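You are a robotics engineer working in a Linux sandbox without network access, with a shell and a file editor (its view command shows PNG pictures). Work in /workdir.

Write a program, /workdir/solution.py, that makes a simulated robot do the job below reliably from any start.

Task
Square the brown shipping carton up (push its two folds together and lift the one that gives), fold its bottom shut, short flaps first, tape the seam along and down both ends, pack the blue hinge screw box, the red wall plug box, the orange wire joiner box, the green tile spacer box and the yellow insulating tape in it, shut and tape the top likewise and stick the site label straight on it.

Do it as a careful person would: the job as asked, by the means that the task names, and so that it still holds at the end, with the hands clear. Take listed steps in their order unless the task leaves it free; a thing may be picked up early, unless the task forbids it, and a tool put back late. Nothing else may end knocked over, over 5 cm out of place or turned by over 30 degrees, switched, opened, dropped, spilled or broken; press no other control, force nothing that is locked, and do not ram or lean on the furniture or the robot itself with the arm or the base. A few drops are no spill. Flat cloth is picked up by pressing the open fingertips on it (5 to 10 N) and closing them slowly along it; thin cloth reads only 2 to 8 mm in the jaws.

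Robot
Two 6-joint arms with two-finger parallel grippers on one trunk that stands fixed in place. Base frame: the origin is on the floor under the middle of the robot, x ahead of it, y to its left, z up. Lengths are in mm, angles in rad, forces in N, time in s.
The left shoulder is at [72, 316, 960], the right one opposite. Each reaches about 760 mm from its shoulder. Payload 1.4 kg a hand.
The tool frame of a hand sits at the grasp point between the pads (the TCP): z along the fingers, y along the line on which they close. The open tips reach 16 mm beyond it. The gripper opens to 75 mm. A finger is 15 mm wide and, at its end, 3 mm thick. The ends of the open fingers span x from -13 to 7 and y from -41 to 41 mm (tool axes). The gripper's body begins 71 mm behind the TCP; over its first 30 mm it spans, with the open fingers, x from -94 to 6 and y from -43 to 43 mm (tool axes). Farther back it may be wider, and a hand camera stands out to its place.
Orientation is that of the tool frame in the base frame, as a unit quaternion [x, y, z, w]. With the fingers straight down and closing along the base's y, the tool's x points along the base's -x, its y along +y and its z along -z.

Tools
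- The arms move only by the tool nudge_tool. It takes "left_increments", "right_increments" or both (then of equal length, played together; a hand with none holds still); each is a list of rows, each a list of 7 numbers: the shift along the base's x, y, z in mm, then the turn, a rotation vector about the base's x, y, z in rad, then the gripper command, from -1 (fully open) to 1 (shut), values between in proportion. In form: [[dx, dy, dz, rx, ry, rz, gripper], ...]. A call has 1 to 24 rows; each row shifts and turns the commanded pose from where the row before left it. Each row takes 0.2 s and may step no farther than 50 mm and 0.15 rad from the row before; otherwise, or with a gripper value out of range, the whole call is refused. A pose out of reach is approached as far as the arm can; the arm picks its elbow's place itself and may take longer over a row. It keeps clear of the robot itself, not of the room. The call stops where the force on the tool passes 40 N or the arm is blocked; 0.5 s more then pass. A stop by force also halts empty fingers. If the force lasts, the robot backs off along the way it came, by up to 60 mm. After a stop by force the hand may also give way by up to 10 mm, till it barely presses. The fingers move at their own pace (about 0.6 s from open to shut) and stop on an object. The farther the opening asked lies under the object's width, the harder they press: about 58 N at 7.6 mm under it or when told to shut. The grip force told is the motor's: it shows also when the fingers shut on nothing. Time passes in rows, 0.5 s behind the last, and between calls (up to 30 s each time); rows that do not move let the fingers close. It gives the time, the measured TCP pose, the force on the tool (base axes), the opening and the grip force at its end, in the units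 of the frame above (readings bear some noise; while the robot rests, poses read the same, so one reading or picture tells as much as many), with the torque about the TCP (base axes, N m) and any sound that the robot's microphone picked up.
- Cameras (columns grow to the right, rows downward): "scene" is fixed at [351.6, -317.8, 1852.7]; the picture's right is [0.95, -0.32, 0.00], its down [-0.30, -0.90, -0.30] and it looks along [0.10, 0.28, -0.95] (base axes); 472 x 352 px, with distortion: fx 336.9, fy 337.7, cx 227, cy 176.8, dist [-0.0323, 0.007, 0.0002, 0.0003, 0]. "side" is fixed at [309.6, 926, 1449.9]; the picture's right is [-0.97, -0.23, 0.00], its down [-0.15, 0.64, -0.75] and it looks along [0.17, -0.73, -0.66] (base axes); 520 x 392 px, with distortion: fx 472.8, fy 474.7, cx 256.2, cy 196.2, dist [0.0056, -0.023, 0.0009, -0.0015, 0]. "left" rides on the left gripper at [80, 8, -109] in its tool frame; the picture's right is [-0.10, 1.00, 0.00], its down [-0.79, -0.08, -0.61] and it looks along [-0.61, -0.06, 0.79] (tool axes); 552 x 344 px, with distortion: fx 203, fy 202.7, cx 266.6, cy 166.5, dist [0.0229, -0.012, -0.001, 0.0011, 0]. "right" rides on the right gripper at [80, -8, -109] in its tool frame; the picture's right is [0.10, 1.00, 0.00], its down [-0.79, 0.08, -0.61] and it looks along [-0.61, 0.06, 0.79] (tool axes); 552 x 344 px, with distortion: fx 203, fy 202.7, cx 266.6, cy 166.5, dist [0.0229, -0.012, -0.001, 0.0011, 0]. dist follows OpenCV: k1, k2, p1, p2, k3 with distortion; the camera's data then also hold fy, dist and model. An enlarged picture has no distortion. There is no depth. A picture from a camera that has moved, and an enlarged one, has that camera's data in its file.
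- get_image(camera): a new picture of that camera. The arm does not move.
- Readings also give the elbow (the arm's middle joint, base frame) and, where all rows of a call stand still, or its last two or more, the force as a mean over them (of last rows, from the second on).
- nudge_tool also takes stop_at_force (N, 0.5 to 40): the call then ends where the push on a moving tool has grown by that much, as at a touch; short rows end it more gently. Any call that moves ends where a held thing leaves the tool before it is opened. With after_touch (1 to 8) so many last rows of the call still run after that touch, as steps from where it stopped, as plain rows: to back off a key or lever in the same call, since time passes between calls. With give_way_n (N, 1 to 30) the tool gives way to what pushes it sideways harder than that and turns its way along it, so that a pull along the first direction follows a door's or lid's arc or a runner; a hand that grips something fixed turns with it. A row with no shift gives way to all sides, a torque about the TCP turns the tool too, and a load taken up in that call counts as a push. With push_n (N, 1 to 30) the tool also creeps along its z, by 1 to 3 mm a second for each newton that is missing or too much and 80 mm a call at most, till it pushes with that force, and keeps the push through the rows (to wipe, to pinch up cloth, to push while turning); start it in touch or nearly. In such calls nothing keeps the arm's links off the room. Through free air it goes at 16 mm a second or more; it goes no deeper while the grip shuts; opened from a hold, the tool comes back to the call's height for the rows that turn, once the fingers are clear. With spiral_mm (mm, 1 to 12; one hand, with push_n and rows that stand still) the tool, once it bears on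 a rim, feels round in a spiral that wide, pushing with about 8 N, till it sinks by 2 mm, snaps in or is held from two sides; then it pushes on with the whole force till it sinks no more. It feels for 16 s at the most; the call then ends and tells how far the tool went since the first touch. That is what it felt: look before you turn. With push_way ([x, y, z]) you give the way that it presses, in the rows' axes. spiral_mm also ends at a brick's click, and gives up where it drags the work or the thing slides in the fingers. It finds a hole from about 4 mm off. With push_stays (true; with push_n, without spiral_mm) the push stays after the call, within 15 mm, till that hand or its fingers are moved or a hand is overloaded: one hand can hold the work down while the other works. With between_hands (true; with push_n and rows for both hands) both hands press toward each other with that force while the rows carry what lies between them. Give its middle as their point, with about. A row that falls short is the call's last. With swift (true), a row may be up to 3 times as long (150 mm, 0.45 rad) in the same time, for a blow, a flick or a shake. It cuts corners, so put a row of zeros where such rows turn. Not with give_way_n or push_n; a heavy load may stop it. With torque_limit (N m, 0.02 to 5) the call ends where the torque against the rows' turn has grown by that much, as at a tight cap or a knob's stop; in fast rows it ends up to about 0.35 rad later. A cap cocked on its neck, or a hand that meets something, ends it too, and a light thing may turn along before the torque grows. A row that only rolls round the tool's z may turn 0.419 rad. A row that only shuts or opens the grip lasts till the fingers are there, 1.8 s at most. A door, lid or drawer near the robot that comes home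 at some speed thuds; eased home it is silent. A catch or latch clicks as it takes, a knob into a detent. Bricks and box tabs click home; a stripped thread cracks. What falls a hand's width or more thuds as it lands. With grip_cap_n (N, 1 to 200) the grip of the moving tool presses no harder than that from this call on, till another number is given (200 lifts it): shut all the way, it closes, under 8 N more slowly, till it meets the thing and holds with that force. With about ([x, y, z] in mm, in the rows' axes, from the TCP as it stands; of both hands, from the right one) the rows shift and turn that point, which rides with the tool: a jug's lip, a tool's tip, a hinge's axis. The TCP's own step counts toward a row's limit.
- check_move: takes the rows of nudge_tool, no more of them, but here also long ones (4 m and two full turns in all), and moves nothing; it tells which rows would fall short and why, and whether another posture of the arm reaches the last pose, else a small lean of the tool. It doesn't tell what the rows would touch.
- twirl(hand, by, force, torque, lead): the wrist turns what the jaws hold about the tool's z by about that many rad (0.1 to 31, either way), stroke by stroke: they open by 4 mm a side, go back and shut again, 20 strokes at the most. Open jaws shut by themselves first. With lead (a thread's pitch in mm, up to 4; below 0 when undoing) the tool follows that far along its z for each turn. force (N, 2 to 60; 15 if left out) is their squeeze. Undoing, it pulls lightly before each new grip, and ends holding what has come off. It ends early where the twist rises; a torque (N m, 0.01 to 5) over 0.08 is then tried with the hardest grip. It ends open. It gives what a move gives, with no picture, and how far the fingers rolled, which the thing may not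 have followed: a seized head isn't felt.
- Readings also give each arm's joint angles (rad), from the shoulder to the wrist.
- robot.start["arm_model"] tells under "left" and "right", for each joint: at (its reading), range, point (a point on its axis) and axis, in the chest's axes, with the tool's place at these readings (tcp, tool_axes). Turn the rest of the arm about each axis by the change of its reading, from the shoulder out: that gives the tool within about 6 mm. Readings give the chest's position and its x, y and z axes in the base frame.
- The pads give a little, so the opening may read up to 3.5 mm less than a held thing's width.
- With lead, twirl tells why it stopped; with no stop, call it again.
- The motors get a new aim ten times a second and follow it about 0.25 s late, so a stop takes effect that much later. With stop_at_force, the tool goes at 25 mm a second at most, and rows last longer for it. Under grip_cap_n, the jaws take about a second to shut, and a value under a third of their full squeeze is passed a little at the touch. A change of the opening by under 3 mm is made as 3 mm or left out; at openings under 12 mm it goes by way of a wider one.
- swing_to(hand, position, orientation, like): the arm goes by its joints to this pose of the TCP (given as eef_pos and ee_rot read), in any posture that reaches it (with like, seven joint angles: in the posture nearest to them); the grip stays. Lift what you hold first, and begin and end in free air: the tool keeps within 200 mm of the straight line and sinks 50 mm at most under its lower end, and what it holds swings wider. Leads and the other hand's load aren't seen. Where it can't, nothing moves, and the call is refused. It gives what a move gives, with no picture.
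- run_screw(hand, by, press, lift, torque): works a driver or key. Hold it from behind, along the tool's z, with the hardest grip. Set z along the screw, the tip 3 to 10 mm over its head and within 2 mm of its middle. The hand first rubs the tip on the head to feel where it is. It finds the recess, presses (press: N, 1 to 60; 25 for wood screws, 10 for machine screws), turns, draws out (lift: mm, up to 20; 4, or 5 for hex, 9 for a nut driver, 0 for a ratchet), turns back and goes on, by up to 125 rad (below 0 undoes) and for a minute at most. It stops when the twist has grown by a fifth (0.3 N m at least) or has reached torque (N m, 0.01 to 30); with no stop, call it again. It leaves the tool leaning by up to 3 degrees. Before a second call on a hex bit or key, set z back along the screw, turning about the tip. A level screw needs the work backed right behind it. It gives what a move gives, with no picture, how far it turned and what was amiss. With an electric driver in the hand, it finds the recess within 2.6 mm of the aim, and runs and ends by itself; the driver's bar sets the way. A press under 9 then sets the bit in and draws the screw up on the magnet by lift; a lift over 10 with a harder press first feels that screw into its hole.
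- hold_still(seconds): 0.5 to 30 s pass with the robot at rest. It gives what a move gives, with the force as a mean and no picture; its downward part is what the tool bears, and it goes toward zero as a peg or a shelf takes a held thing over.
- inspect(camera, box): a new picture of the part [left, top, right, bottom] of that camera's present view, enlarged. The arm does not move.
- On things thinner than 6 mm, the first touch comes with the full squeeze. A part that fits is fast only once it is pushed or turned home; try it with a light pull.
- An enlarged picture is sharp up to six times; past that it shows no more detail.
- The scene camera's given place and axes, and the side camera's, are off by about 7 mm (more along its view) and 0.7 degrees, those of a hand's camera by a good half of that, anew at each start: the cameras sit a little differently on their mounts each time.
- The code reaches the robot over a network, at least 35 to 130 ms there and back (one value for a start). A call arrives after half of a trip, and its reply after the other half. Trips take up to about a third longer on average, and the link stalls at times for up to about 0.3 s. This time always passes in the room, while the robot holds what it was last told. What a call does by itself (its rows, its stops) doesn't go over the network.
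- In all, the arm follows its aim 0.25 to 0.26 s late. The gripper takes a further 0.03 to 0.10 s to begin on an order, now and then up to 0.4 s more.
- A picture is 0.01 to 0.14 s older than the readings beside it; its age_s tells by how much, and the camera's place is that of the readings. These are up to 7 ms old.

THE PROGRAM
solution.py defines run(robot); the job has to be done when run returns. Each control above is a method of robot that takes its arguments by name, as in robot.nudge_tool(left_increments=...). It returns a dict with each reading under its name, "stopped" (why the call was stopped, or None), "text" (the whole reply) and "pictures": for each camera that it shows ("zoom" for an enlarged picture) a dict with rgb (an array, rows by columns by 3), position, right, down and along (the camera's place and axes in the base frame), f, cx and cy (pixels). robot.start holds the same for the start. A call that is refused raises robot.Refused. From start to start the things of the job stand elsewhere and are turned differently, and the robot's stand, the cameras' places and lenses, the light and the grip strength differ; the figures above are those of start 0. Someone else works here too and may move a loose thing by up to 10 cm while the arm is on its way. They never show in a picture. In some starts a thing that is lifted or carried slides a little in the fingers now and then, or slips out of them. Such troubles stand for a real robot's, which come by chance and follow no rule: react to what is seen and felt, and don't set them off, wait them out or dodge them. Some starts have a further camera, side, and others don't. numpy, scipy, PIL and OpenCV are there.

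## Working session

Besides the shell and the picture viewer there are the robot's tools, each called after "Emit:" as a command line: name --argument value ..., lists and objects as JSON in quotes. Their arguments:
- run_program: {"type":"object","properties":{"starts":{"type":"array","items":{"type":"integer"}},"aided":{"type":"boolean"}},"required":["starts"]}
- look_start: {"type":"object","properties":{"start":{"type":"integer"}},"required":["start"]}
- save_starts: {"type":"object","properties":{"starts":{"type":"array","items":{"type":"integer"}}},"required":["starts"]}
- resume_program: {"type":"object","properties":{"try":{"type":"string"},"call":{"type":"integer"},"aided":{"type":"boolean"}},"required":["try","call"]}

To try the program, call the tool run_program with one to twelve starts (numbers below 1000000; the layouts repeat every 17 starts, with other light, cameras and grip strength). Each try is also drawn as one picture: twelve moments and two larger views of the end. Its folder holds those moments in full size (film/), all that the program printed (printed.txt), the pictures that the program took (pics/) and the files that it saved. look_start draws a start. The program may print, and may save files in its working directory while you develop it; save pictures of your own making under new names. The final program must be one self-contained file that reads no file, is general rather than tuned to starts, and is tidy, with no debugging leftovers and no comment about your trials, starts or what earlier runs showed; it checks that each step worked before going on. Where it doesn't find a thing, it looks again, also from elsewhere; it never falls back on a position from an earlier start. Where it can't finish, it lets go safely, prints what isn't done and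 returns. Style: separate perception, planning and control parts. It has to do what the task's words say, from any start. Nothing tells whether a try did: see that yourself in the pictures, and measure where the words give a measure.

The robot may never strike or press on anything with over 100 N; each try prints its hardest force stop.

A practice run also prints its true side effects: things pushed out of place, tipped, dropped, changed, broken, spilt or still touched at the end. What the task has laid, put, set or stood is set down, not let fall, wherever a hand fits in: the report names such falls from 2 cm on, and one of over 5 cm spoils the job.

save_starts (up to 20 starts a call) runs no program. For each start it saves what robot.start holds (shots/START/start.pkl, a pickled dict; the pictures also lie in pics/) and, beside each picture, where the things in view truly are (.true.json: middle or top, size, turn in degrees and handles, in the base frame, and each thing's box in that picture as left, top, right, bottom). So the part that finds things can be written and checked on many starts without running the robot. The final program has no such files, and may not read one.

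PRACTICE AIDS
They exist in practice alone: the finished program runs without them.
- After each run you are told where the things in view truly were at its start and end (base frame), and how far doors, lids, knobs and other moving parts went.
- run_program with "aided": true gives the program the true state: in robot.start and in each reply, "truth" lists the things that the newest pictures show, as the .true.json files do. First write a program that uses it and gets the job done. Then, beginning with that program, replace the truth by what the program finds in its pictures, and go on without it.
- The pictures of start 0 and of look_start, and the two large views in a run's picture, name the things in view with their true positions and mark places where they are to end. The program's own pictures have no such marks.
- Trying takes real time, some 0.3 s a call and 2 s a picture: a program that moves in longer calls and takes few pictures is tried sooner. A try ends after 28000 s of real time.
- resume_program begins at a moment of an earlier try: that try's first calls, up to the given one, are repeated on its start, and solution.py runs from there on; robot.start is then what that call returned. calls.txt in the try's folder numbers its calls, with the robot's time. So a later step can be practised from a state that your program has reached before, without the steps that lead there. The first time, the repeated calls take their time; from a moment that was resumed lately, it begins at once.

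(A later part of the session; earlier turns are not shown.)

```bash
cd /workdir; cat src/n_work.py src/m_arms.py src/h_eyes.py src/z_dev.py; cat cfg.sh mk.sh
```

```text
# ======================================================================================
# CONTROL: what all steps share
# ======================================================================================
Step = collections.namedtuple('Step', 'name act done')


class Work:
    """The robot at its table: its arms, its eyes, and what it knows of the things."""

    def __init__(self, robot):
        self.arms, self.room = Arms(robot), Room()
        self.eyes = Eyes(robot, self.arms)
        self.guesses, self.carton_seen_at = [], None
        self.gun_home, self.untaped, self.attempt = None, (), 0

    def space(self, hand, boxes=None):
        boxes = self.room.boxes() if boxes is None else boxes
        return Space(self.arms.model[hand], self.arms.outline(hand), boxes, self.arms.balls(OTHER[hand]))

    def travel(self, hand, goal, boxes=None):
        """Takes a hand to a pose, or its arm to joint angles, round all that is in the way."""
        start, end = self.arms.joints(hand), self.arms.model[hand].joints(goal) if isinstance(goal, Pose) else goal
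        require(joint_margin(end) > -0.05, 'the %s hand does not reach there' % hand)
        if np.abs(end - start).max() > 0.03 or isinstance(goal, Pose):
            self.arms.go(hand, self.space(hand, boxes).poses(start, end), step=48, turn=8.4)

    def look(self, hand, points, normal=Z, enlarged=True):
        """Takes a hand to where it sees points on a face well, and gives a picture of them."""
        self.travel(hand, self.space(hand).viewpoint(self.eyes.lenses[hand], points + 3 * normal, normal, self.arms.moves))
        return self.eyes.picture(hand, np.vstack([points + 15, points - 15]) if enlarged else None)

    def see(self, hand, points, normal=Z):
        """An enlarged picture of points on a face: by the scene camera if it has them in plain sight, else by the hand."""
        eye = self.eyes.scene.p
        if unit(eye - points[0]) @ normal > 0.6 and in_sight(eye, points + 3 * normal, self.room.boxes(), self.eyes.hidden()).all():
            return self.eyes.picture('scene', np.vstack([points + 15, points - 15]))
        return self.look(hand, points, normal)

    def stand_back(self, posture=READY):
        """Takes the hands out of the work, the higher one first; the hand with the tape gun has its own place."""
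        for hand in sorted(HANDS, key=lambda hand: -self.arms.read(hand).p[2]):
            if hand == 'left' or not self.arms.load[hand]:
                self.travel(hand, posture)

    def expect(self, *cartons):
        """Notes the states that the carton may be in next; the first is the one aimed at."""
        self.guesses = list(dict.fromkeys((*cartons, self.room.carton)))

    def suppose(self, carton):
        """Plans from now on round the carton in that state."""
        self.room.carton = carton

    def carton(self, stand_back=True):
        """The carton as it is now; looked at anew if the arms have moved since."""
        if self.carton_seen_at != self.arms.moves:
            if stand_back:
                self.stand_back()
            self.room.carton = self.eyes.carton(self.guesses or [self.room.carton])
            self.guesses, self.carton_seen_at = [], self.arms.moves
        return self.room.carton

    def recover(self):
        """Forgets what has slipped from the fingers, lets go of what is not carried, and stands back."""
        arms = self.arms
        arms.wait(0.5)
        arms.load = {hand: load if arms.width(hand) > 10 else None for hand, load in arms.load.items()}
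        arms.grip({hand: min(75, arms.width(hand) + 15) for hand in HANDS if not arms.load[hand] and arms.width(hand) > 1})
        self.stand_back()

    def carry_out(self, step, tries=4):
        """Does a step unless it is done, checks it, and tries again where it did not work."""
        complaint = None
        for attempt in range(tries + 1):
            try:
                if complaint:
                    self.recover()
                if step.done(self):
                    return
                if attempt < tries:
                    complaint, self.attempt = None, attempt
                    step.act(self)
            except Trouble as trouble:
                complaint = str(trouble)
        raise Trouble(complaint or '%s did not work' % step.name)


# ======================================================================================
# CONTROL: moving the arms
# ======================================================================================
# What a hand carries: the thing's pose, balls round it and its centre of mass, all in the tool frame, and its weight.
Load = collections.namedtuple('Load', 'pose balls centre weight')


class Arms:
    """Turns paths of true tool poses into calls of nudge_tool, and the robot's readings into true poses."""

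    def __init__(self, robot):
        self.robot, self.reply, self.moves = robot, robot.start, 0
        self.model = {hand: Arm(hand) for hand in HANDS}
        self.load = dict.fromkeys(HANDS)
        self.sent = {hand: self.reported(hand) for hand in HANDS}  # the aim that the robot has
        self.goal = {hand: self.read(hand) for hand in HANDS}      # the true pose that this aim is meant to give
        self.opening = {hand: self.width(hand) for hand in HANDS}

    def reported(self, hand):
        return Pose(self.reply[hand + '_eef_pos'], Rotation.from_quat(self.reply[hand + '_ee_rot']).as_matrix())

    def joints(self, hand):
        return np.delete(np.array(self.reply[hand + '_joint angles'], float), 2)

    def read(self, hand):
        return self.model[hand].tool(self.joints(hand))

    def tip(self, hand):
        return self.read(hand) * TIP

    def width(self, hand):
        return self.reply[hand + '_grip_width']

    def outline(self, hand):
        fingers = hand_balls(round(self.width(hand)))
        return np.vstack([fingers, self.load[hand].balls]) if self.load[hand] else fingers

    def balls(self, hand):
        return self.model[hand].balls(self.joints(hand), self.outline(hand))

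    def aim_for(self, hand, pose):
        load = self.load[hand]
        return self.model[hand].command(pose.pushing(load.weight * Z, pose * load.centre) if load else pose)

    def play(self, aims, loose=False, **options):
        """Sends one aim per row for each hand. With `loose`, the fingers may lose touch with what is between them."""
        first, count = 0, max(len(path) for path in aims.values())
        while first < count:
            last, rows = min(first + 24, count), {}
            for hand, path in aims.items():
                rows[hand + '_increments'] = []
                for aim in path[first:last]:
                    shift, turn = aim.p - self.sent[hand].p, log_rot(aim.R @ self.sent[hand].R.T)
                    grip = 1 - 2 * self.opening[hand] / 75
                    rows[hand + '_increments'].append([round(float(v), 5) for v in (*shift, *turn, max(-1, grip))])
                    self.sent[hand] = aim
            self.reply = self.robot.nudge_tool(**rows, **options)
            self.moves += 1
            why = self.reply['stopped'] or ('out of reach' if 'hand out of reach' in self.reply['text'] else None)
            if why:
                for hand in aims:
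                    if self.reply['stopped'] or hand + ' hand out of reach' in self.reply['text']:
                        self.sent[hand] = self.reported(hand)
                row = re.search(r'in row (\d+)', self.reply['text'])
                if not (loose and row and 'left the tool' in why):
                    self.goal.update({hand: self.read(hand) for hand in aims})
                    raise Trouble('the move was stopped: ' + why)
                rest = {hand: path[min(first + int(row.group(1)), count - 1):] for hand, path in aims.items()}
                return self.play(self.in_rows(rest, 30, 7), loose, **options)
            first = last

    def in_rows(self, aims, step, turn):
        """Straight lines through the aims, cut into rows; the hands reach their aims together."""
        rows, at = {hand: [] for hand in aims}, {hand: self.sent[hand] for hand in aims}
        for leg in range(max(len(path) for path in aims.values())):
            to = {hand: path[min(leg, len(path) - 1)] for hand, path in aims.items()}
            n = max(1, math.ceil(max(max(norm(to[h].p - at[h].p) / step, at[h].angle_to(to[h]) / turn) for h in aims)))
            for hand in aims:
                rows[hand] += [at[hand].blend(to[hand], (i + 1) / n) for i in range(n)]
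            at = to
        return rows

    def move(self, goals, step=30.0, turn=7.0, **options):
        """Takes each hand in `goals` to its pose, or through its list of poses, by `step` mm and `turn` degrees a row."""
        goals = {hand: path if isinstance(path, list) else [path] for hand, path in goals.items()}
        self.goal.update({hand: path[-1] for hand, path in goals.items()})
        aims = {hand: [self.aim_for(hand, pose) for pose in path] for hand, path in goals.items()}
        self.play(self.in_rows(aims, step, turn), **options)

    def go(self, hand, goal, **options):
        self.move({hand: goal}, **options)

    def shift(self, hand, by, **options):
        self.go(hand, self.goal[hand].moved(by), **options)

    def settle(self, hand, pose, within=1.0):
        """Takes up what the joints' friction leaves between the hand and a pose in free air that it has been sent to."""
        for _ in range(3):
            miss = pose.p - self.read(hand).p
            if norm(miss) > within:
                require(norm(self.goal[hand].p + miss - pose.p) < 20, 'something is in the way of the %s hand' % hand)
                self.shift(hand, miss)

    def go_on(self, hand, path, **options):
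        """Goes on through the poses, aiming off by as much as the hand has trailed its goal so far."""
        miss = self.goal[hand].p - self.read(hand).p
        self.go(hand, [pose.moved(np.clip(miss, -7, 7)) for pose in path], **options)

    def wait(self, seconds):
        self.reply = self.robot.hold_still(seconds=seconds)

    def grip(self, openings, cap=None, rows=1):
        """Opens or shuts the fingers to these openings in mm; `cap` limits their squeeze from now on."""
        if cap or any(self.opening[hand] != opening for hand, opening in openings.items()):
            self.opening.update(openings)
            self.play({hand: [self.sent[hand]] * rows for hand in openings}, loose=True, **({'grip_cap_n': cap} if cap else {}))


# ======================================================================================
# PERCEPTION: taking pictures
# ======================================================================================
class Eyes:
    """Takes pictures and finds the things in them. `body` tells where the arms are."""

    def __init__(self, robot, body):
        self.robot, self.body = robot, body
        self.lenses = {camera: View(robot.start['pictures'][camera]) for camera in ('scene', *HANDS)}
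        self.scene = self.lenses['scene'].pose

    def place(self, camera):
        return self.scene if camera == 'scene' else self.body.read(camera) * self.body.model[camera].mount

    def picture(self, camera, points=None):
        """A camera's whole picture, or the part of it that holds the points, enlarged."""
        pose = self.place(camera)
        if points is None:
            return View(self.robot.get_image(camera=camera)['pictures'][camera], pose)
        box = self.lenses[camera].seen_from(pose).window(points)
        return View(self.robot.inspect(camera=camera, box=box)['pictures']['zoom'], pose)

    def survey(self):
        """The scene camera's picture, then enlarged parts of it that cover the work."""
        tiles = [corners((340, 430, 0)) + (x, y, TABLE_Z) for x in (350, 650) for y in (400, -400, 0)]
        return [self.picture('scene', points) for points in [None] + tiles]

    def chart(self, camera, centre, reach, z=TABLE_Z):
        """A new chart of the surroundings of a point."""
        around = corners((2 * reach, 2 * reach, 0)) + (*centre[:2], z)
        view = self.picture(camera, around if camera == 'scene' else None)
        return Chart([view], around[0, :2], around[-1, :2], z, step=1.0)

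    def hidden(self):
        """Balls round what of the robot may hide a thing from the scene camera."""
        return np.vstack([self.body.balls(hand) for hand in HANDS])

    def carton(self, guesses):
        """The carton in the likeliest of the states that it may be in; it is sought farther afield if none fits well."""
        hidden = self.hidden()

        def views(cartons, margin):
            points = np.vstack([box.corners() for carton in cartons for box in carton.boxes()])
            return [self.picture('scene', np.vstack([points + margin, points - margin]))]

        close = views(guesses, 25)
        fits = [fit_carton(close, guess, hidden) for guess in guesses]
        carton, score = max(fits, key=lambda fit: fit[1] + 0.1 * (fit is fits[0] and fit[0].lying))
        if score < 1:
            elsewhere = search_carton(views(guesses, 110), guesses, hidden)
            carton, score = max((carton, score), fit_carton(views([elsewhere], 25), elsewhere, hidden, 10), key=lambda fit: fit[1])
        require(score > 0.8, 'the carton is not to be made out')
        return carton

    def held_gun(self):
        tool = self.body.read('right')
        close = self.picture('right', tool * np.array([(20, -20, 0), (20, 45, 0), (95, -20, 0), (95, 45, 0)]))
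        return find_held_gun(self.picture('right'), close, tool)


# ---- development layer (never part of the final program) ----
import glob, io, os, pickle, sys, time, traceback
np.set_printoptions(precision=0, suppress=True, linewidth=220)
_LOG = open('log.txt', 'w')
SLOW = RENUMBER = None; TRIES = 4
LAST_STEP, SNAP, SNAP_CAMS, ASSIST, FORCE = 99, None, ('side',), set(), set()
def log(*a):
    print(*a, file=_LOG); _LOG.flush()
def fmt(v, k=0): return '(' + ' '.join('%.*f' % (k, x) for x in v) + ')'
def cfmt(c): return 'none' if c is None else '%s%s y%.1f s%.0f %s' % ('L' if c.lying else 'S', fmt(c[:2]), c.yaw, c.shear, fmt(c.upper))
def where():
    fr = sys._getframe(2)
    while fr.f_back and (fr.f_code.co_name in ('go', 'go_on', 'shift', 'settle', 'travel', 'roll', 'stand_back', 'dab', 'move', 'play', 'grip', 'picture', 'chart', 'look', 'see', 'call', '<listcomp>', '<dictcomp>') or fr.f_code.co_name.startswith('_')):
        last = fr.f_code.co_name; fr = fr.f_back
    return '%s:%d' % (fr.f_code.co_name, fr.f_lineno - fr.f_code.co_firstlineno)
def true_carton(T, top):
    f = T.get('carton')
    if not f: return None
    walls = sorted((t for k, t in T.items() if k.endswith(' wall')), key=lambda t: -t['n'])
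    now = 2 if not walls else walls[0]['now'] if 'back' not in walls[0]['name'] else 180 - walls[0]['now']
    shear, yaw, lying = (90 - now if top else now - 90), wrap(f['yaw'] + 90, 180), f['tilt'] < 45 or f['tilt'] > 135
    if lying: d = vec(0, -2 * INNER_W * sin(shear) if top else 0, 0)
    else: d = vec(INNER_W * cos(shear) + CARD / 2, INNER_W * sin(shear), 0) * (-1 if top else 1)
    p = f['centre'] + rot(Z, yaw) @ d
    names = ('back', 'front', 'left', 'right') if top else ('front', 'back', 'left', 'right')
    upper = tuple(T.get('carton %s %s flap' % (n, 'top' if top else 'bottom'), {}).get('now', 0) for n in names)
    return Carton(p[0], p[1], yaw, lying, FLAT if shear < -85 else shear, upper, FOLDED if top else UP)

class Spy:
    def __init__(self, robot):
        self._r = robot; self.start = robot.start; self.Refused = robot.Refused
        self.n = self.moved_at = 0; self.truth = {}; self.w = None; self.shown = ''; self.hist = []; self.busy = False
        self._take(robot.start)
    def _take(self, r):
        for t in r.get('truth', []): self.truth[t['name'].replace('brown shipping ', '')] = dict(t, n=self.n)
    def top(self):
        T = self.truth
        return bool(self.w and self.w.room.carton and self.w.room.carton.lower == FOLDED)
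    def carton(self, top=None): return true_carton(self.truth, self.top() if top is None else top)
    def __getattr__(self, name):
        f = getattr(self._r, name)
        def call(**kw):
            r = f(**kw); self.n += 1; self._take(r); at = where()
            self.hist.append((self.n, name, at, kw, {k: v for k, v in r.items() if k != 'pictures'}))
            if name in ('nudge_tool', 'hold_still'):
                self.moved_at = self.n; A = self.w.arms; s = ''
                extra = [l for l in r['text'].split('\n') if not l.startswith(('left_', 'right_', 'chest', 'time_s')) and 'joints allow' not in l and 'stops so far' not in l]
                for h in HANDS:
                    if h + '_increments' in kw:
                        P = A.model[h].tool(np.delete(np.array(r[h + '_joint angles'], float), 2))
                        s += ' %s%s e%s F%s w%.1f' % (h[0].upper(), fmt(P * TIP), fmt(P * TIP - A.goal[h] * TIP), fmt(r[h + '_wrist_force']), r[h + '_grip_width'])
                c = self.carton(); t = self.truth.get('carton')
                c = c and cfmt(c) + (' tilt%d' % t['tilt'] if t['tilt'] not in (0, 90, 180) else '')
                log('#%d %s%s%s' % (self.n, at, s, ' | ' + c if c and c != self.shown else ''), *extra); self.shown = c
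            return r
        return call
    def snap(self, name, cam='side', at=None, size=520):
        if cam not in self.start['pictures'] and cam not in self.cams: cam = 'scene'
        if cam in HANDS: p = self.get_image(camera=cam)['pictures'][cam]; v = View(p, self.w.eyes.place(cam))
        else:
            at = vec(*self.w.room.carton[:2], 850) if at is None else at
            p = self.inspect(camera=cam, box=View(self.cams[cam]).window(corners((size * .6,) * 3) + at))['pictures']['zoom']
            v = View(p, self.w.eyes.scene if cam == 'scene' else None)
        cv2.imwrite('s%04d_%s_%s.png' % (self.n, name.replace(':', '-'), cam), p['rgb'][..., ::-1])
        return v

def _dump(obj, name):
    class P(pickle.Pickler):
        def persistent_id(self, o):
            if o is SPY: return 'robot'
            if isinstance(o, type) and globals().get(o.__name__) is o: return o.__name__
    import copyreg
    def enc(o):
        if o is SPY: return ('@robot',)
        if isinstance(o, tuple) and hasattr(o, '_fields'): return ('@nt', type(o).__name__, [enc(x) for x in o])
        if isinstance(o, tuple): return ('@t', [enc(x) for x in o])
        if isinstance(o, list): return [enc(x) for x in o]
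        if isinstance(o, dict): return ('@d', [(enc(k), enc(v)) for k, v in o.items()])
        if globals().get(type(o).__name__) is type(o):
            if id(o) in memo: return ('@ref', id(o))
            memo[id(o)] = o
            return ('@o', type(o).__name__, id(o), {k: enc(v) for k, v in o.__dict__.items()})
        return o
    memo = {}
    pickle.dump(enc(obj), open(name, 'wb'))
def _load(name, robot=None):
    memo = {}
    def dec(o):
        if isinstance(o, list): return [dec(x) for x in o]
        if not isinstance(o, tuple): return o
        if o[0] == '@robot': return robot
        if o[0] == '@nt': return globals()[o[1]](*dec(o[2]))
        if o[0] == '@t': return tuple(dec(o[1]))
        if o[0] == '@d': return {dec(k): dec(v) for k, v in o[1]}
        if o[0] == '@ref': return memo[o[1]]
        x = memo[o[2]] = object.__new__(globals()[o[1]]); x.__dict__.update({k: dec(v) for k, v in o[3].items()}); return x
    return dec(pickle.load(open(name, 'rb')))
def _key(r): return '%.1f_%d' % (r['time_s'], round(1000 * sum(abs(x) for h in HANDS for x in r[h + '_joint angles'])))

_picture = Eyes.picture
def _pic(self, camera, points=None):
    v = _picture(self, camera, points)
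    _dump(dict(view=v, truth=SPY.truth, balls=self.hidden(), tools={h: self.body.read(h) for h in HANDS}, room=SPY.w.room, guesses=SPY.w.guesses,
               widths={h: self.body.width(h) for h in HANDS}), 'p%04d_%s_%s.pkl' % (SPY.n, where().split(':')[0], camera))
    return v
Eyes.picture = _pic
FITS = []; _fit = fit_carton
def fit_carton(*a, **k):
    r = _fit(*a, **k); FITS.append(r[1]); return r
_carton = Eyes.carton
def _see_carton(self, guesses, *a, **k):
    try: c = _carton(self, guesses, *a, **k)
    except Trouble:
        if 'carton' not in ASSIST: raise
        c = None
    t = SPY.carton(c.lower == FOLDED if c else guesses[0].lower == FOLDED)
    log('   SEEN', cfmt(c), ' TRUE', cfmt(t), 'fits', fmt(FITS[:4], 2), len(FITS), '%.2f' % max(FITS)); FITS.clear()
    if t and min(t.upper) > 85: t = t.but(upper=FOLDED)
    if t and c and (norm(np.subtract(c[:2], t[:2])) > 8 or abs(c.yaw - t.yaw) > 2.5 or abs(c.shear - t.shear) > 4 or np.abs(np.subtract(c.upper, t.upper))[:2 if min(t.upper[:2]) > 35 else 4].max() > 10 or c.lying != t.lying):
        log('   !! carton seen wrongly'); c = None if 'carton' in ASSIST else c
    return c or t
Eyes.carton = _see_carton
_move = Arms.move
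def _moved(self, goals, **k):
    at = where(); legs = [goals]
    if SLOW and re.search(SLOW, at) and sys._getframe(2).f_code.co_name != 'travel':
        G = {h: g if isinstance(g, list) else [g] for h, g in goals.items()}
        legs = [{h: g[min(i, len(g) - 1)] for h, g in G.items()} for i in range(max(map(len, G.values())))]
    for leg in legs:
        try: _move(self, leg, **k)
        finally:
            if SNAP and re.search(SNAP, at):
                for cam in SNAP_CAMS: SPY.snap(at, cam)
Arms.move = _moved
_require = require
def require(c, why):
    if not c: log('   !! TROUBLE at', where(), why)
    _require(c, why)
def report_things(w):
    T = SPY.truth; s = []
    for g, p in w.room.goods.items():
        t = T.get(g.name)
        if t: s.append('%s %s %.0f' % (g.name[:3], fmt(p.p - t['centre']), wrap(p.yaw - t['yaw'], 180)))
    t = T.get('red tape gun')
    if t and w.room.gun: s.append('gun %s %.1f' % (fmt((w.room.gun * vec(90, 17, 0)) - t['centre']), wrap(w.room.gun.yaw - t['yaw'])))
    t = T.get('site label')
    if t and w.room.feeder: s.append('label %s %.1f' % (fmt(w.room.feeder.p - t['centre']), wrap(w.room.feeder.yaw - t['yaw'] - 90)))
    log('   THINGS', ', '.join(s), '| carton', cfmt(w.room.carton), 'TRUE', cfmt(SPY.carton()), '| board', w.room.board and fmt(w.room.board.p))
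def after_step(w, i):
    if i == 0: report_things(w)
def before_all(w): pass
def _traced(i, step):
    def act(w):
        _dump((i, SPY.moved_at, w, SPY.truth, SPY.cams), 'ck_%s.pkl' % _key(w.arms.reply))
        log('== %d %s (resume at %d, t=%.0f)' % (i, step.name, SPY.moved_at, w.arms.reply['time_s']))
        try: step.act(w)
        except Trouble as e: log('   !! step failed:', e); SPY.snap('fail', 'side'); raise
        after_step(w, i)
    return step._replace(act=act)
def run(robot):
    global SPY
    SPY = Spy(robot); first = 0; t0 = time.process_time()
    found = sorted(glob.glob('/workdir/runs/*/ck_%s.pkl' % _key(robot.start)), key=os.path.getmtime) if robot.start['time_s'] > 0.5 else []
    if found:
        first, SPY.n, w, T, SPY.cams = _load(found[0], SPY); SPY.truth = dict(T, **SPY.truth); SPY.moved_at = SPY.n; log('resumed from', found[0])
    else:
        w = Work(SPY); SPY.cams = {k: v for k, v in robot.start['pictures'].items() if k not in HANDS}
    SPY.w = w; i = first; w.room.__dict__.setdefault('packed', {}); w.__dict__.setdefault('attempt', 0); w.__dict__.setdefault('untaped', ('right', 'left'))
    if RENUMBER and found: first = i = RENUMBER
    try:
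        before_all(w)
        for i, step in enumerate(STEPS):
            if first <= i <= LAST_STEP:
                if i in FORCE or (found and i == first): FORCE.discard(i); once = [False]; step = step._replace(done=lambda w, d=step.done, once=once: once.pop() if once else d(w))
                w.carry_out(_traced(i, step), TRIES)
        w.stand_back(); _dump((min(LAST_STEP, i) + 1, SPY.moved_at, w, SPY.truth, SPY.cams), 'ck_%s.pkl' % _key(w.arms.reply))
        log('== end (resume at %d)' % SPY.moved_at); print('reached the end, cpu %.0f' % (time.process_time() - t0))
    except Trouble as e:
        log('GAVE UP', e); print('gave up at', i, STEPS[i].name, e)
    except Exception:
        log(traceback.format_exc()); print(traceback.format_exc().splitlines()[-1])
    pickle.dump(SPY.hist, open('hist.pkl', 'wb'))
#!/bin/bash
# cfg.sh 'python lines' : build the dev program with these settings
cd /workdir; echo -e "$1" > exp/cfg.py; ./mk.sh dev exp/cfg.py
#!/bin/bash
# mk.sh            -> final solution.py ;  mk.sh dev [extra.py] -> with the development layer
cd /workdir; cat src/[a-y]_*.py > solution.py
if [ "$1" = dev ]; then cat src/z_dev.py $2 >> solution.py; fi
python3 -m py_compile solution.py
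```

```bash
cd /workdir; cat src/c_things.py src/k_poses.py
```

```text
# ======================================================================================
# MODELS: the things of the job
# ======================================================================================
TABLE_Z = 740.0
TABLE = Box(Pose((600, 0, TABLE_Z - 50)), (900, 2000, 100))

CARD = 3.5                            # thickness of the carton's board
INNER_L, INNER_W = 120.0, 85.0        # from the carton's middle to the inside of its walls
LONG_HINGE, SHORT_HINGE = 51.0, 47.0  # from the carton's middle to the flap creases
FLAP = 86.0
HALF_L, HALF_W = INNER_L + CARD / 2, INNER_W + CARD / 2
TOP, END, FLANK = LONG_HINGE + CARD / 2, INNER_L + CARD, INNER_W + CARD
NEAR, FAR, LEFT, RIGHT = range(4)     # the walls and their flaps
INWARD = (X, -X, -Y, Y)
UP, FOLDED = (0, 0, 0, 0), (90, 90, 90, 90)
FLAT = -88.0                          # shear of the carton that is not yet squared up


class Carton(collections.namedtuple('Carton', 'x y yaw lying shear upper lower')):
    """The carton, resting at x, y. Its frame has x across the seam, y along it and z toward the upper flaps.

    The upper flaps are those that are worked on. Lying, the carton rests on its near wall and has them
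    toward the robot. Shear is the slant of the short walls.
    """

    def but(self, **changes):
        return self._replace(**changes)

    def with_flaps(self, angles):
        return self.but(upper=tuple(angles.get(flap, angle) for flap, angle in enumerate(self.upper)))

    @property
    def depth(self):
        """From the middle down to the lower end."""
        return TOP if self.lower == FOLDED else LONG_HINGE + FLAP - 1

    @property
    def ground(self):
        return level_pose(self.x, self.y, TABLE_Z, self.yaw)

    @property
    def pose(self):
        if self.lying:
            return self.ground * Pose((0, INNER_W * sin(self.shear), CARD + INNER_W * cos(self.shear)), rot(Y, -90))
        return self.ground.moved(self.depth * Z)

    def covers(self, point):
        """Whether a point is in the standing carton, or straight over or under it."""
        return bool(np.all(np.abs(self.ground.inv() * point)[:2] < (FLANK, END)))

    def boxes(self):
        pose, across, boxes = self.pose, rot(Z, self.shear) @ X, []
        walls = ((-INNER_W * across, -X, INNER_L, LONG_HINGE), (INNER_W * across, X, INNER_L, LONG_HINGE),
                 (INNER_L * Y, np.cross(Z, across), INNER_W, SHORT_HINGE), (-INNER_L * Y, np.cross(across, Z), INNER_W, SHORT_HINGE))
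        for (middle, out, span, hinge), upper, lower in zip(walls, self.upper, self.lower):
            wall = pose * Pose(middle + out * CARD / 2, np.column_stack([out, np.cross(Z, out), Z]))
            boxes.append(Box(wall, (CARD, 2 * (span + CARD * cos(self.shear)), 2 * hinge)))
            for up, angle in ((1, upper), (-1, lower)):
                boxes.append(Box(wall * Pose(up * hinge * Z, rot(Y, -up * angle)) * Pose(up * FLAP / 2 * Z), (CARD, 2 * span - 5, FLAP)))
        return boxes


Goods = collections.namedtuple('Goods', 'name size colour round')  # a colour is (hue from, hue to, least saturation)
GOODS = (Goods('blue hinge screw box', (90, 52, 38), (105, 125, 100), False),
         Goods('red wall plug box', (95, 55, 40), (-10, 4, 100), False),
         Goods('orange wire joiner box', (75, 48, 36), (5, 16, 135), False),
         Goods('green tile spacer box', (85, 54, 34), (50, 95, 60), False),
         Goods('yellow insulating tape', (56, 56, 19), (18, 36, 135), True))

# The tape gun's frame sits in the middle of its handle: x toward the roller, z along the roll's axis.
GUN_Z, GUN_WEIGHT, GUN_RED = 769.0, 3.9, (-8, 7, 100)
HANDLE, HUB, HUB_RADIUS = (130, 22, 24), vec(123, 25.5, 26), 36.0
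ROLLER, GUN_MASS_CENTRE, GUN_TOE = vec(231, -34, 0), vec(111, 14, 0), vec(241, -1, -29)
GUN_BALLS = np.vstack([beads((-60, 0, 0), (60, 0, 0), 13, 12), beads(ROLLER - 20 * Z, ROLLER + 20 * Z, 12, 10),
                       beads((211, -26, -27), (66, 0, -27), 6, 12)] +
                      [np.column_stack([ring((*HUB[:2], z), 43)[::2], np.full(16, 14)]) for z in (-14, 14)])

# The label's frame has x along it, away from the free end that overhangs the feeder.
LABEL, LABEL_Z = (114, 76, 0.2), 815.0


class Room:
    """Where the things were last seen; packed goods in the carton's frame. What is in a hand or not yet found is left out."""

    def __init__(self):
        self.carton = self.gun = self.feeder = self.board = None
        self.goods, self.packed = {}, {}

    def boxes(self, without=()):
        boxes = [Box(pose, goods.size) for goods, pose in self.goods.items() if goods not in without]
        if self.carton and 'carton' not in without:
            boxes += self.carton.boxes() + [Box(self.carton.pose * pose, goods.size) for goods, pose in self.packed.items()]
        if self.gun and 'gun' not in without:
            boxes += [Box(self.gun, HANDLE), Box(self.gun * Pose((152, -14, 0)), (182, 66, 58))]
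            boxes += [Box(self.gun * level_pose(*HUB[:2], 0, yaw), (110, 44, 58)) for yaw in (0, 45, 90, 135)]
        if self.feeder:
            boxes.append(Box(self.feeder * Pose((28, 0, -39)), (120, 118, 75)))
        if self.board:
            boxes.append(Box(self.board * Pose(R=rot(Y, 30)) * Pose((10, 0, 150)), (20, 440, 300)))
        return boxes


# ======================================================================================
# PLANNING: hand poses for the work on the carton (K is the carton's frame)
# ======================================================================================
SITE = vec(440, -15)  # where the carton stands while it is closed and packed: within both hands' reach
PARKED = vec(-1.45, -0.15, 1.75, 1.45, 1.57, 0)
READY = vec(-0.75, -0.1, 1.55, 1.2, 1.57, 0)
CALIBRATION_JOINTS = ((-0.46, 0.4, 2.04, 0.77, 0.91, 1.79), (0.0, 0.45, 1.3, 1.25, 1.57, 0.6), (0.72, 0.9, 1.01, 1.35, 1.53, 0.38),
                      (0.63, 0.98, 0.8, 1.32, 1.46, -1.27), (0.82, 0.19, 2.36, -0.29, 1.53, -1.87),
                      (0.54, -0.22, 2.79, -0.29, 1.66, -1.88), (-0.86, 0.46, 1.86, 1.18, 0.79, -0.49))
CORNER = vec(5, 0, 16)  # the shut fingertips' corner on the camera's side
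END_FLAP = {'left': LEFT, 'right': RIGHT}


def touch(frame, point, axes, force=(0, 0, 0), tip=TIP):
    """The tool pose that has `tip` at a point and pushes there with a force; all three are given in the frame."""
    return (frame * Pose(vec(*point) - axes @ tip, axes)).pushing(frame.R @ force, frame * point)


def wobble(attempt, size):
    """A small level shift that differs from one attempt to the next, so that a retry does not repeat a near miss."""
    return size * vec(cos(125 * attempt), sin(125 * attempt), 0) if attempt else 0 * Z


def flap_axes(flap, angle):
    """A flap's direction from its crease, and the normal of its outer face."""
    return cos(angle) * Z + sin(angle) * INWARD[flap], sin(angle) * Z - cos(angle) * INWARD[flap]


def on_flap(flap, angle, out, gap=0.0, y=0.0):
    """The point `out` from a flap's crease and `gap` off its middle layer."""
    crease = LONG_HINGE * Z - HALF_W * INWARD[flap] if flap in (NEAR, FAR) else SHORT_HINGE * Z - HALF_L * INWARD[flap]
    way, normal = flap_axes(flap, angle)
    return crease + out * way + gap * normal + y * Y


def flat_site(room, arms):
    """Where to square the flat carton up: within both arms' reach, clear of the other things, and little moved."""
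    now, boxes = room.carton, room.boxes(without=('carton',))
    everything, fixtures = Obstacles(boxes), Obstacles(room.boxes(without=('carton', *GOODS)))
    left, right = (Space(arms[hand], hand_balls(0), boxes) for hand in HANDS)
    rim = [(x, y, 12) for x, y in ((-137, -290), (137, -290), (137, 130), (-137, 130))]
    outline = np.vstack([beads(a, b, 4, 15) for a, b in zip(rim, rim[1:] + rim[:1])])

    def cost(carton):
        sliding = [(placed(outline, now.ground.blend(carton.ground, t)), 15 * t - 5) for t in (0.5, 1)]
        fixed, loose = (max(0, max(wanted - things.clearance(balls) for balls, wanted in sliding)) for things in (fixtures, everything))
        eases = (left.ease(wedge(carton, -150, 10), 6), left.ease(before_top_flap(carton.but(shear=0).pose), 6),
                 right.ease(at_right_fold(carton, -301, 10), 6))
        return 5 * fixed + loose + 4 * (18 - sum(eases)) + 0.5 * abs(carton.x - 485) + 0.2 * abs(carton.y - SITE[1]) + 2 * abs(carton.yaw)

    best = min((now.but(x=x, y=y, yaw=yaw) for x in range(445, 516, 14) for y in range(-45, 130, 14) for yaw in (-8, 0, 8)), key=cost)
    return now if cost(now) < cost(best) + 30 else best


def on_flat_carton(carton, hand, height, force=(0, 0, 0)):
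    """A fingertip on one of the flat carton's two upper panels."""
    spot = vec(0, 50, 10) if hand == 'left' else vec(0, -180, 13)
    return touch(carton.ground, spot + height * Z, heading(72, -25 * SIDE[hand]), force)


def wedge(carton, x, z, force=(0, 0, 0)):
    """The left fingertips, pointing in between the flat carton's two layers of flaps."""
    return touch(carton.ground, (x, -25, z), tool_axes((1, 0, -1.1), Y), force)


def at_right_fold(carton, y, z, force=(0, 0, 0), lean=0.2):
    return touch(carton.ground, (-30, y, z), tool_axes((0.1, lean, -1), -X), force)


def raising_wall(carton, angle, force=(0, 0, 0)):
    """The right fingertips behind the right wall, which has been raised by that angle."""
    y, z = -120 + min(angle, 90) / 15 - 155 * cos(angle) - 6 * sin(angle), 155 * sin(angle) - 2
    return at_right_fold(carton, y, z, force, lean=0.2 + min(angle, 100) / 180)


def on_top_flap(K, bend):
    """The left hand's grip on the lying carton's topmost flap, which is bent up by that angle."""
    grip = Pose(on_flap(FAR, 0, FLAP - 18), tool_axes((0, -sin(52), -cos(52)), Y))
    return K * grip.turned(rot(Y, bend), on_flap(FAR, 0, 0))


def astride_top_flap(K):
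    return Pose(on_top_flap(K, 0).p + 3 * Z, on_top_flap(K, 25).R)


def before_top_flap(K):
    return astride_top_flap(K).moved(42 * K.R[:, 2] + 14 * Z)


def tipping_up(carton):
    """The left hand's way that lifts the lying carton by its topmost flap and stands it on the site."""
    K, edge, path = carton.pose, vec(-FLANK, 0, -carton.depth), []
    for angle, lift, t in ((9, 2, 0), (18, 8, 0), (30, 15, 0.4), (45, 15, 0.7), (60, 15, 1), (70, 10, 1), (80, 4, 1), (90, 0, 1)):
        R = rot(Z, (1 - t) * carton.yaw) @ rot(Y, angle - 90)
        foot = (1 - t) * (K * edge) + t * vec(SITE[0] - FLANK, SITE[1], 0)
        hand = on_top_flap(Pose(vec(*foot[:2], TABLE_Z + lift) - R @ edge, R), max(25 - angle, 8 * cos(angle)))
        path.append(hand.pushing(1.2 * Z if lift else 0 * Z, hand.p))
    return path


def on_standing_flap(carton, hand):
    """A grip from above on the upright short flap at a hand's end."""
    return carton.pose * Pose(on_flap(END_FLAP[hand], 0, FLAP - 14), heading(70, carton.shear))


def on_end_wall(K, hand, x, z, gap=0.0, press=0.0, lift=0.0, pitch=8):
    """A fingertip on the wall at a hand's end; it does not slip as long as it is nearly level."""
    s = SIDE[hand]
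    return touch(K, (x, s * (END + gap), z), heading(pitch, -68 * s, -90 * s), (0, -s * press, lift), vec(-3, 0, 16))


def stopping(K, hand, gap=0.0, press=0.0):
    """A fingertip that keeps the carton from sliding toward it."""
    return on_end_wall(K, hand, 0, 35, gap, press, pitch=15)


def on_short_flap(K, hand, angle, gap=2.0, push=0.0):
    """A fingertip on the short flap at a hand's end; it stays nearly level, so as not to slip, while the flap is steep."""
    flap, pitch = END_FLAP[hand], np.interp(angle, (0, 45, 70, 90, 120), (8, 12, 40, 60, 75))
    force = -push * (flap_axes(flap, min(angle, 90))[1] + 0.3 * Z)
    return touch(K, on_flap(flap, angle, 70 - angle / 13, gap), heading(pitch, -72 * SIDE[hand]), force, CORNER)


def folding_short_flap(K, hand, angle):
    """One hand folds its short flap to an angle while the other keeps the carton from sliding away."""
    push = min(1 + angle / 4, 3.8 + angle / 60)
    return {hand: on_short_flap(K, hand, angle, push=push), OTHER[hand]: stopping(K, OTHER[hand], press=max(0, push * cos(angle)))}


def bridging(K, height, press=0.0):
    """The right hand laid over both short flaps, to hold them down with its fingertips and its back edge."""
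    point = vec(-47, 60, SHORT_HINGE + CARD / 2 + height)
    axes = rot(Z, 15) @ rot(Y, -10) @ heading(48, 90, 180)
    return touch(K, point, axes, -press / 2 * Z, vec(-13, 0, 16)).pushing(-press / 2 * Z, K * (point - 100 * Y))


def on_far_flap_end(K, angle, bending=False):
    """The left hand's pinch on the end of the far flap; bending it, the hand pushes nearly straight down."""
    way, normal = flap_axes(FAR, angle)
    across = 6.4 * min(1, 0.3 + angle / 10)
    force = -across * normal - min(9, across * cos(angle) / max(sin(angle), 0.01)) * way if bending else 0 * Z
    return touch(K, on_flap(FAR, angle, 55, y=HALF_L - 35), tool_axes(-sin(65) * Y - cos(65) * way, -way), force, vec(0, 0, 16))


def on_far_flap(K, angle, gap=3.0, press=0.0):
    return touch(K, on_flap(FAR, angle, 62, gap, -30), heading(55, 70, 90), -press * Z, CORNER)


def on_near_flap(K, angle, gap=3.0, press=0.0):
    point = on_flap(NEAR, angle, 72 - angle / 15, gap, angle / 3 - 5)
    return touch(K, point, heading(35, -45), -press * flap_axes(NEAR, angle)[1], CORNER)


PALM_OPENING = 60


def palm(K, x, y, azimuth, height=0.0, force=(0, 0, 0)):
    """The flat of the left hand's lower finger on the closed flaps."""
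    tip = vec(-3, -PALM_OPENING / 2 - 3, 16)
    pose = touch(K, (x, y, TOP + height), heading(19, azimuth, 90), tip=tip)
    return pose.pushing(K.R @ force, pose * (tip - 15 * Z))


# ======================================================================================
# PLANNING: the tape gun and the label
# ======================================================================================
GUN_GRIP = vec(-29, 0, -3)  # where on its handle the gun is taken
LABEL_GRIP = -40.0


def gun_grip(gun):
    return gun * Pose(GUN_GRIP, heading(90))


def opening_for_gun(room, gun):
    """As wide as the things beside the gun's handle allow."""
    others = Obstacles(room.boxes(without=('gun',)))
    return next((width for width in (44, 40, 36) if others.clearance(placed(hand_balls(width), gun_grip(gun))) > 8), 32)


def hoisting_gun(gun):
    """The right hand's way that lifts the lightly held handle, so that the gun swings down to hang from it."""
    steps = ((3, 34, 90), (10, 94, 85), (16, 164, 75), (25, 224, 65), (50, 294, 55), (90, 304, 30), (130, 314, 2))
    return [gun * Pose(GUN_GRIP + (ahead, 5, up), heading(pitch)) for ahead, up, pitch in steps]


def lowering_gun(home, held, angle, height=0.0, borne=1.8):
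    """The right hand's pose that has the gun standing on its toe at an angle; less and less, as it swings back."""
    pivot = (held.inv() * vec(-3, 0, 8))[0] * X
    point = home.turned(rot(home.R[:, 1], angle), home * GUN_TOE) * pivot + height * Z
    steep = 68 - deg(math.atan2(held.R[0, 0], held.R[2, 0]))
    axes = heading(90 + (steep - 90) * angle / 68, home.yaw)
    return Pose(point - axes @ (held * pivot), axes).pushing(borne * Z, point)


def rolling(K, held, y, z, lean, force=(0, 0, 0), azimuth=0.0, skew=0.0):
    """The right hand's pose that has the gun's roller over the seam at y, z; its handle leans to the right, and back by `skew`."""
    gun = touch(K, (0, y, z), rot(Y, -skew) @ rot(Z, azimuth) @ rot(X, lean) @ rot(Y, 90), force, ROLLER)
    tool = gun * held.inv()
    return Pose(tool.p, tool.R, gun.loads)


def left_end_skew(space, K, held):
    """The skew that leaves the right arm the most reach and the most room while the gun runs up the left end."""
    def ease(skew):
        joints = [space.arm.joints(rolling(K, held, END + y, TOP + z, 3, azimuth=5, skew=skew)) for y, z in ((35, -46), (12, -16))]
        return min(min(space.clearance(q), 100 * joint_margin(q)) for q in joints)

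    return max(range(-9, 18, 2), key=ease)


def label_place(K):
    return K * level_pose(-41, 0, TOP, 90)


def on_label_end(label, x, z, azimuth, pitch=18.0, back=0.0):
    """The right hand's pinch on the label's free end."""
    return touch(label, (x, 0, z), heading(pitch, azimuth, 90), tip=vec(-3, 0, 16 + back))


def on_label(label, x, y, z, press=0.0):
    return touch(label, (x, y, z), heading(50, -140), -press * Z)


# ======================================================================================
# PLANNING: packing
# ======================================================================================
FLOOR = 2 * CARD - TOP  # height of the carton's floor in its frame
SPARE = 8               # by how much the fingers open to let go
HOVER = 70              # from how far the hand takes its last look at a thing
# The boxes lie two by two on the floor; the roll lies on either pair. Each spot is x, y and the height of what is under it.
SPOTS = dict(zip(GOODS, ([(46, -70, 0)], [(-30, -68, 0)], [(46, 34, 0)], [(-29, 35, 0)], [(8, 15, 36), (8, -40, 40), (8, -60, 40)])))

# grip: the tool in the thing's frame; pick: the tool's pose; places: where the thing may go
Taking = collections.namedtuple('Taking', 'ease grip pick places')


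def slots(goods):
    """The poses, in the carton's frame, that a thing may be packed in."""
    return [level_pose(x, y, FLOOR + under + goods.size[2] / 2, 90) for x, y, under in SPOTS[goods]]


def goods_balls(goods):
    length, width, height = goods.size
    if goods.round:
        return np.column_stack([ring((0, 0, 0), (length - height) / 2)[::3], np.full(11, height / 2)])
    ends = corners(vec(length, width, height) - 8)
    return np.vstack([beads(a, b, 4, 15) for a, b in zip(ends[:4], ends[4:])])


def grips(goods):
    """Ways to hold a thing across its width, from above, each with how awkward it is."""
    height = goods.size[2]
    for tilt, along in itertools.product((-3, 0, 5, 10, 15, 20, 25, 30, 40, 50), (0,) if goods.round else (-26, -13, 0, 13, 26)):
        rise = max(height / 2 - 3 - tilt / 10, 20 - height / 2 + 6 * sin(abs(tilt)))
        yield abs(tilt) / 15 + abs(along) / 20, Pose((along, 0, rise), heading(90 - tilt, 180))


def setting_down(space, goods, grip, places):
    """The easiest tool pose that sets a thing down at one of the places, if need be tipped on its lower edge; its ease and the place."""
    poses = [((place * Pose(R=rot(X, lean))).moved(goods.size[1] / 2 * sin(abs(lean)) * Z) * grip, lean, place)
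             for place in places for lean in (0, -6, 6, -12, 12, -18, 18)]
    return max(((pose, space.ease(pose, 7) - abs(lean) / 12, place) for pose, lean, place in poses), key=lambda way: way[1])


def plan_taking(arm, room, goods, places):
    """Of the grips that suit setting a thing down at one of the places, the best for taking it from where it lies."""
    boxes, lying = room.boxes(without=(goods,)), room.goods[goods]
    picking, placing = Space(arm, hand_balls(75), boxes), Space(arm, hand_balls(goods.size[1] + SPARE), boxes)
    options = [(setting_down(placing, goods, grip, places)[1], strain, grip) for strain, grip in grips(goods)]
    least, plans = max(option[0] for option in options) - 4, []
    for place_ease, strain, grip in options:
        for turn, lean in itertools.product(range(0, 360, 20 if goods.round else 180), (0, -8, 8, -16, 16, -24, 24)):
            if place_ease > least:
                pick = lying * Pose(R=rot(Z, turn) @ rot(X, lean)) * grip
                lowest = min((pick * vec(-3, side, 16))[2] for side in (-39, 39))
                pick = pick.moved(max(0, TABLE_Z + 4 - lowest) * Z)
                ease = min(picking.ease(pick, 7), picking.ease(pick.backed(HOVER), 7)) - lean ** 2 / (20 if goods.round else 80)
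                plans.append((ease + place_ease - strain, Taking(ease, grip, pick, places)))
    return max(plans, key=lambda plan: plan[0])[1]


def clearing(room, goods):
    """Poses at a free spot of the table near the left arm, where a thing can be set down to take it anew."""
    others = Obstacles(room.boxes(without=(goods,)))
    spots = [vec(x, y, TABLE_Z + goods.size[2] / 2) for x in range(390, 560, 20) for y in range(220, 420, 20)]
    spot = max(spots, key=lambda spot: min(105, others.clearance(np.append(spot, 0)[None])) - norm(spot[:2] - (440, 300)) / 20)
    return [level_pose(*spot, yaw) for yaw in (180, 150, 210)]


def plan_packing(arm, room, goods):
    """How to take a thing, and where to put it: in the carton or, if no grip suits that, nearer on the table."""
    direct = plan_taking(arm, room, goods, [room.carton.pose * slot for slot in slots(goods)])
    roundabout = direct if direct.ease > 0 else plan_taking(arm, room, goods, clearing(room, goods))
    plan = roundabout if roundabout.ease > direct.ease + 3 else direct
    require(plan.ease > -20, 'the %s is out of reach' % goods.name)
    return plan
```

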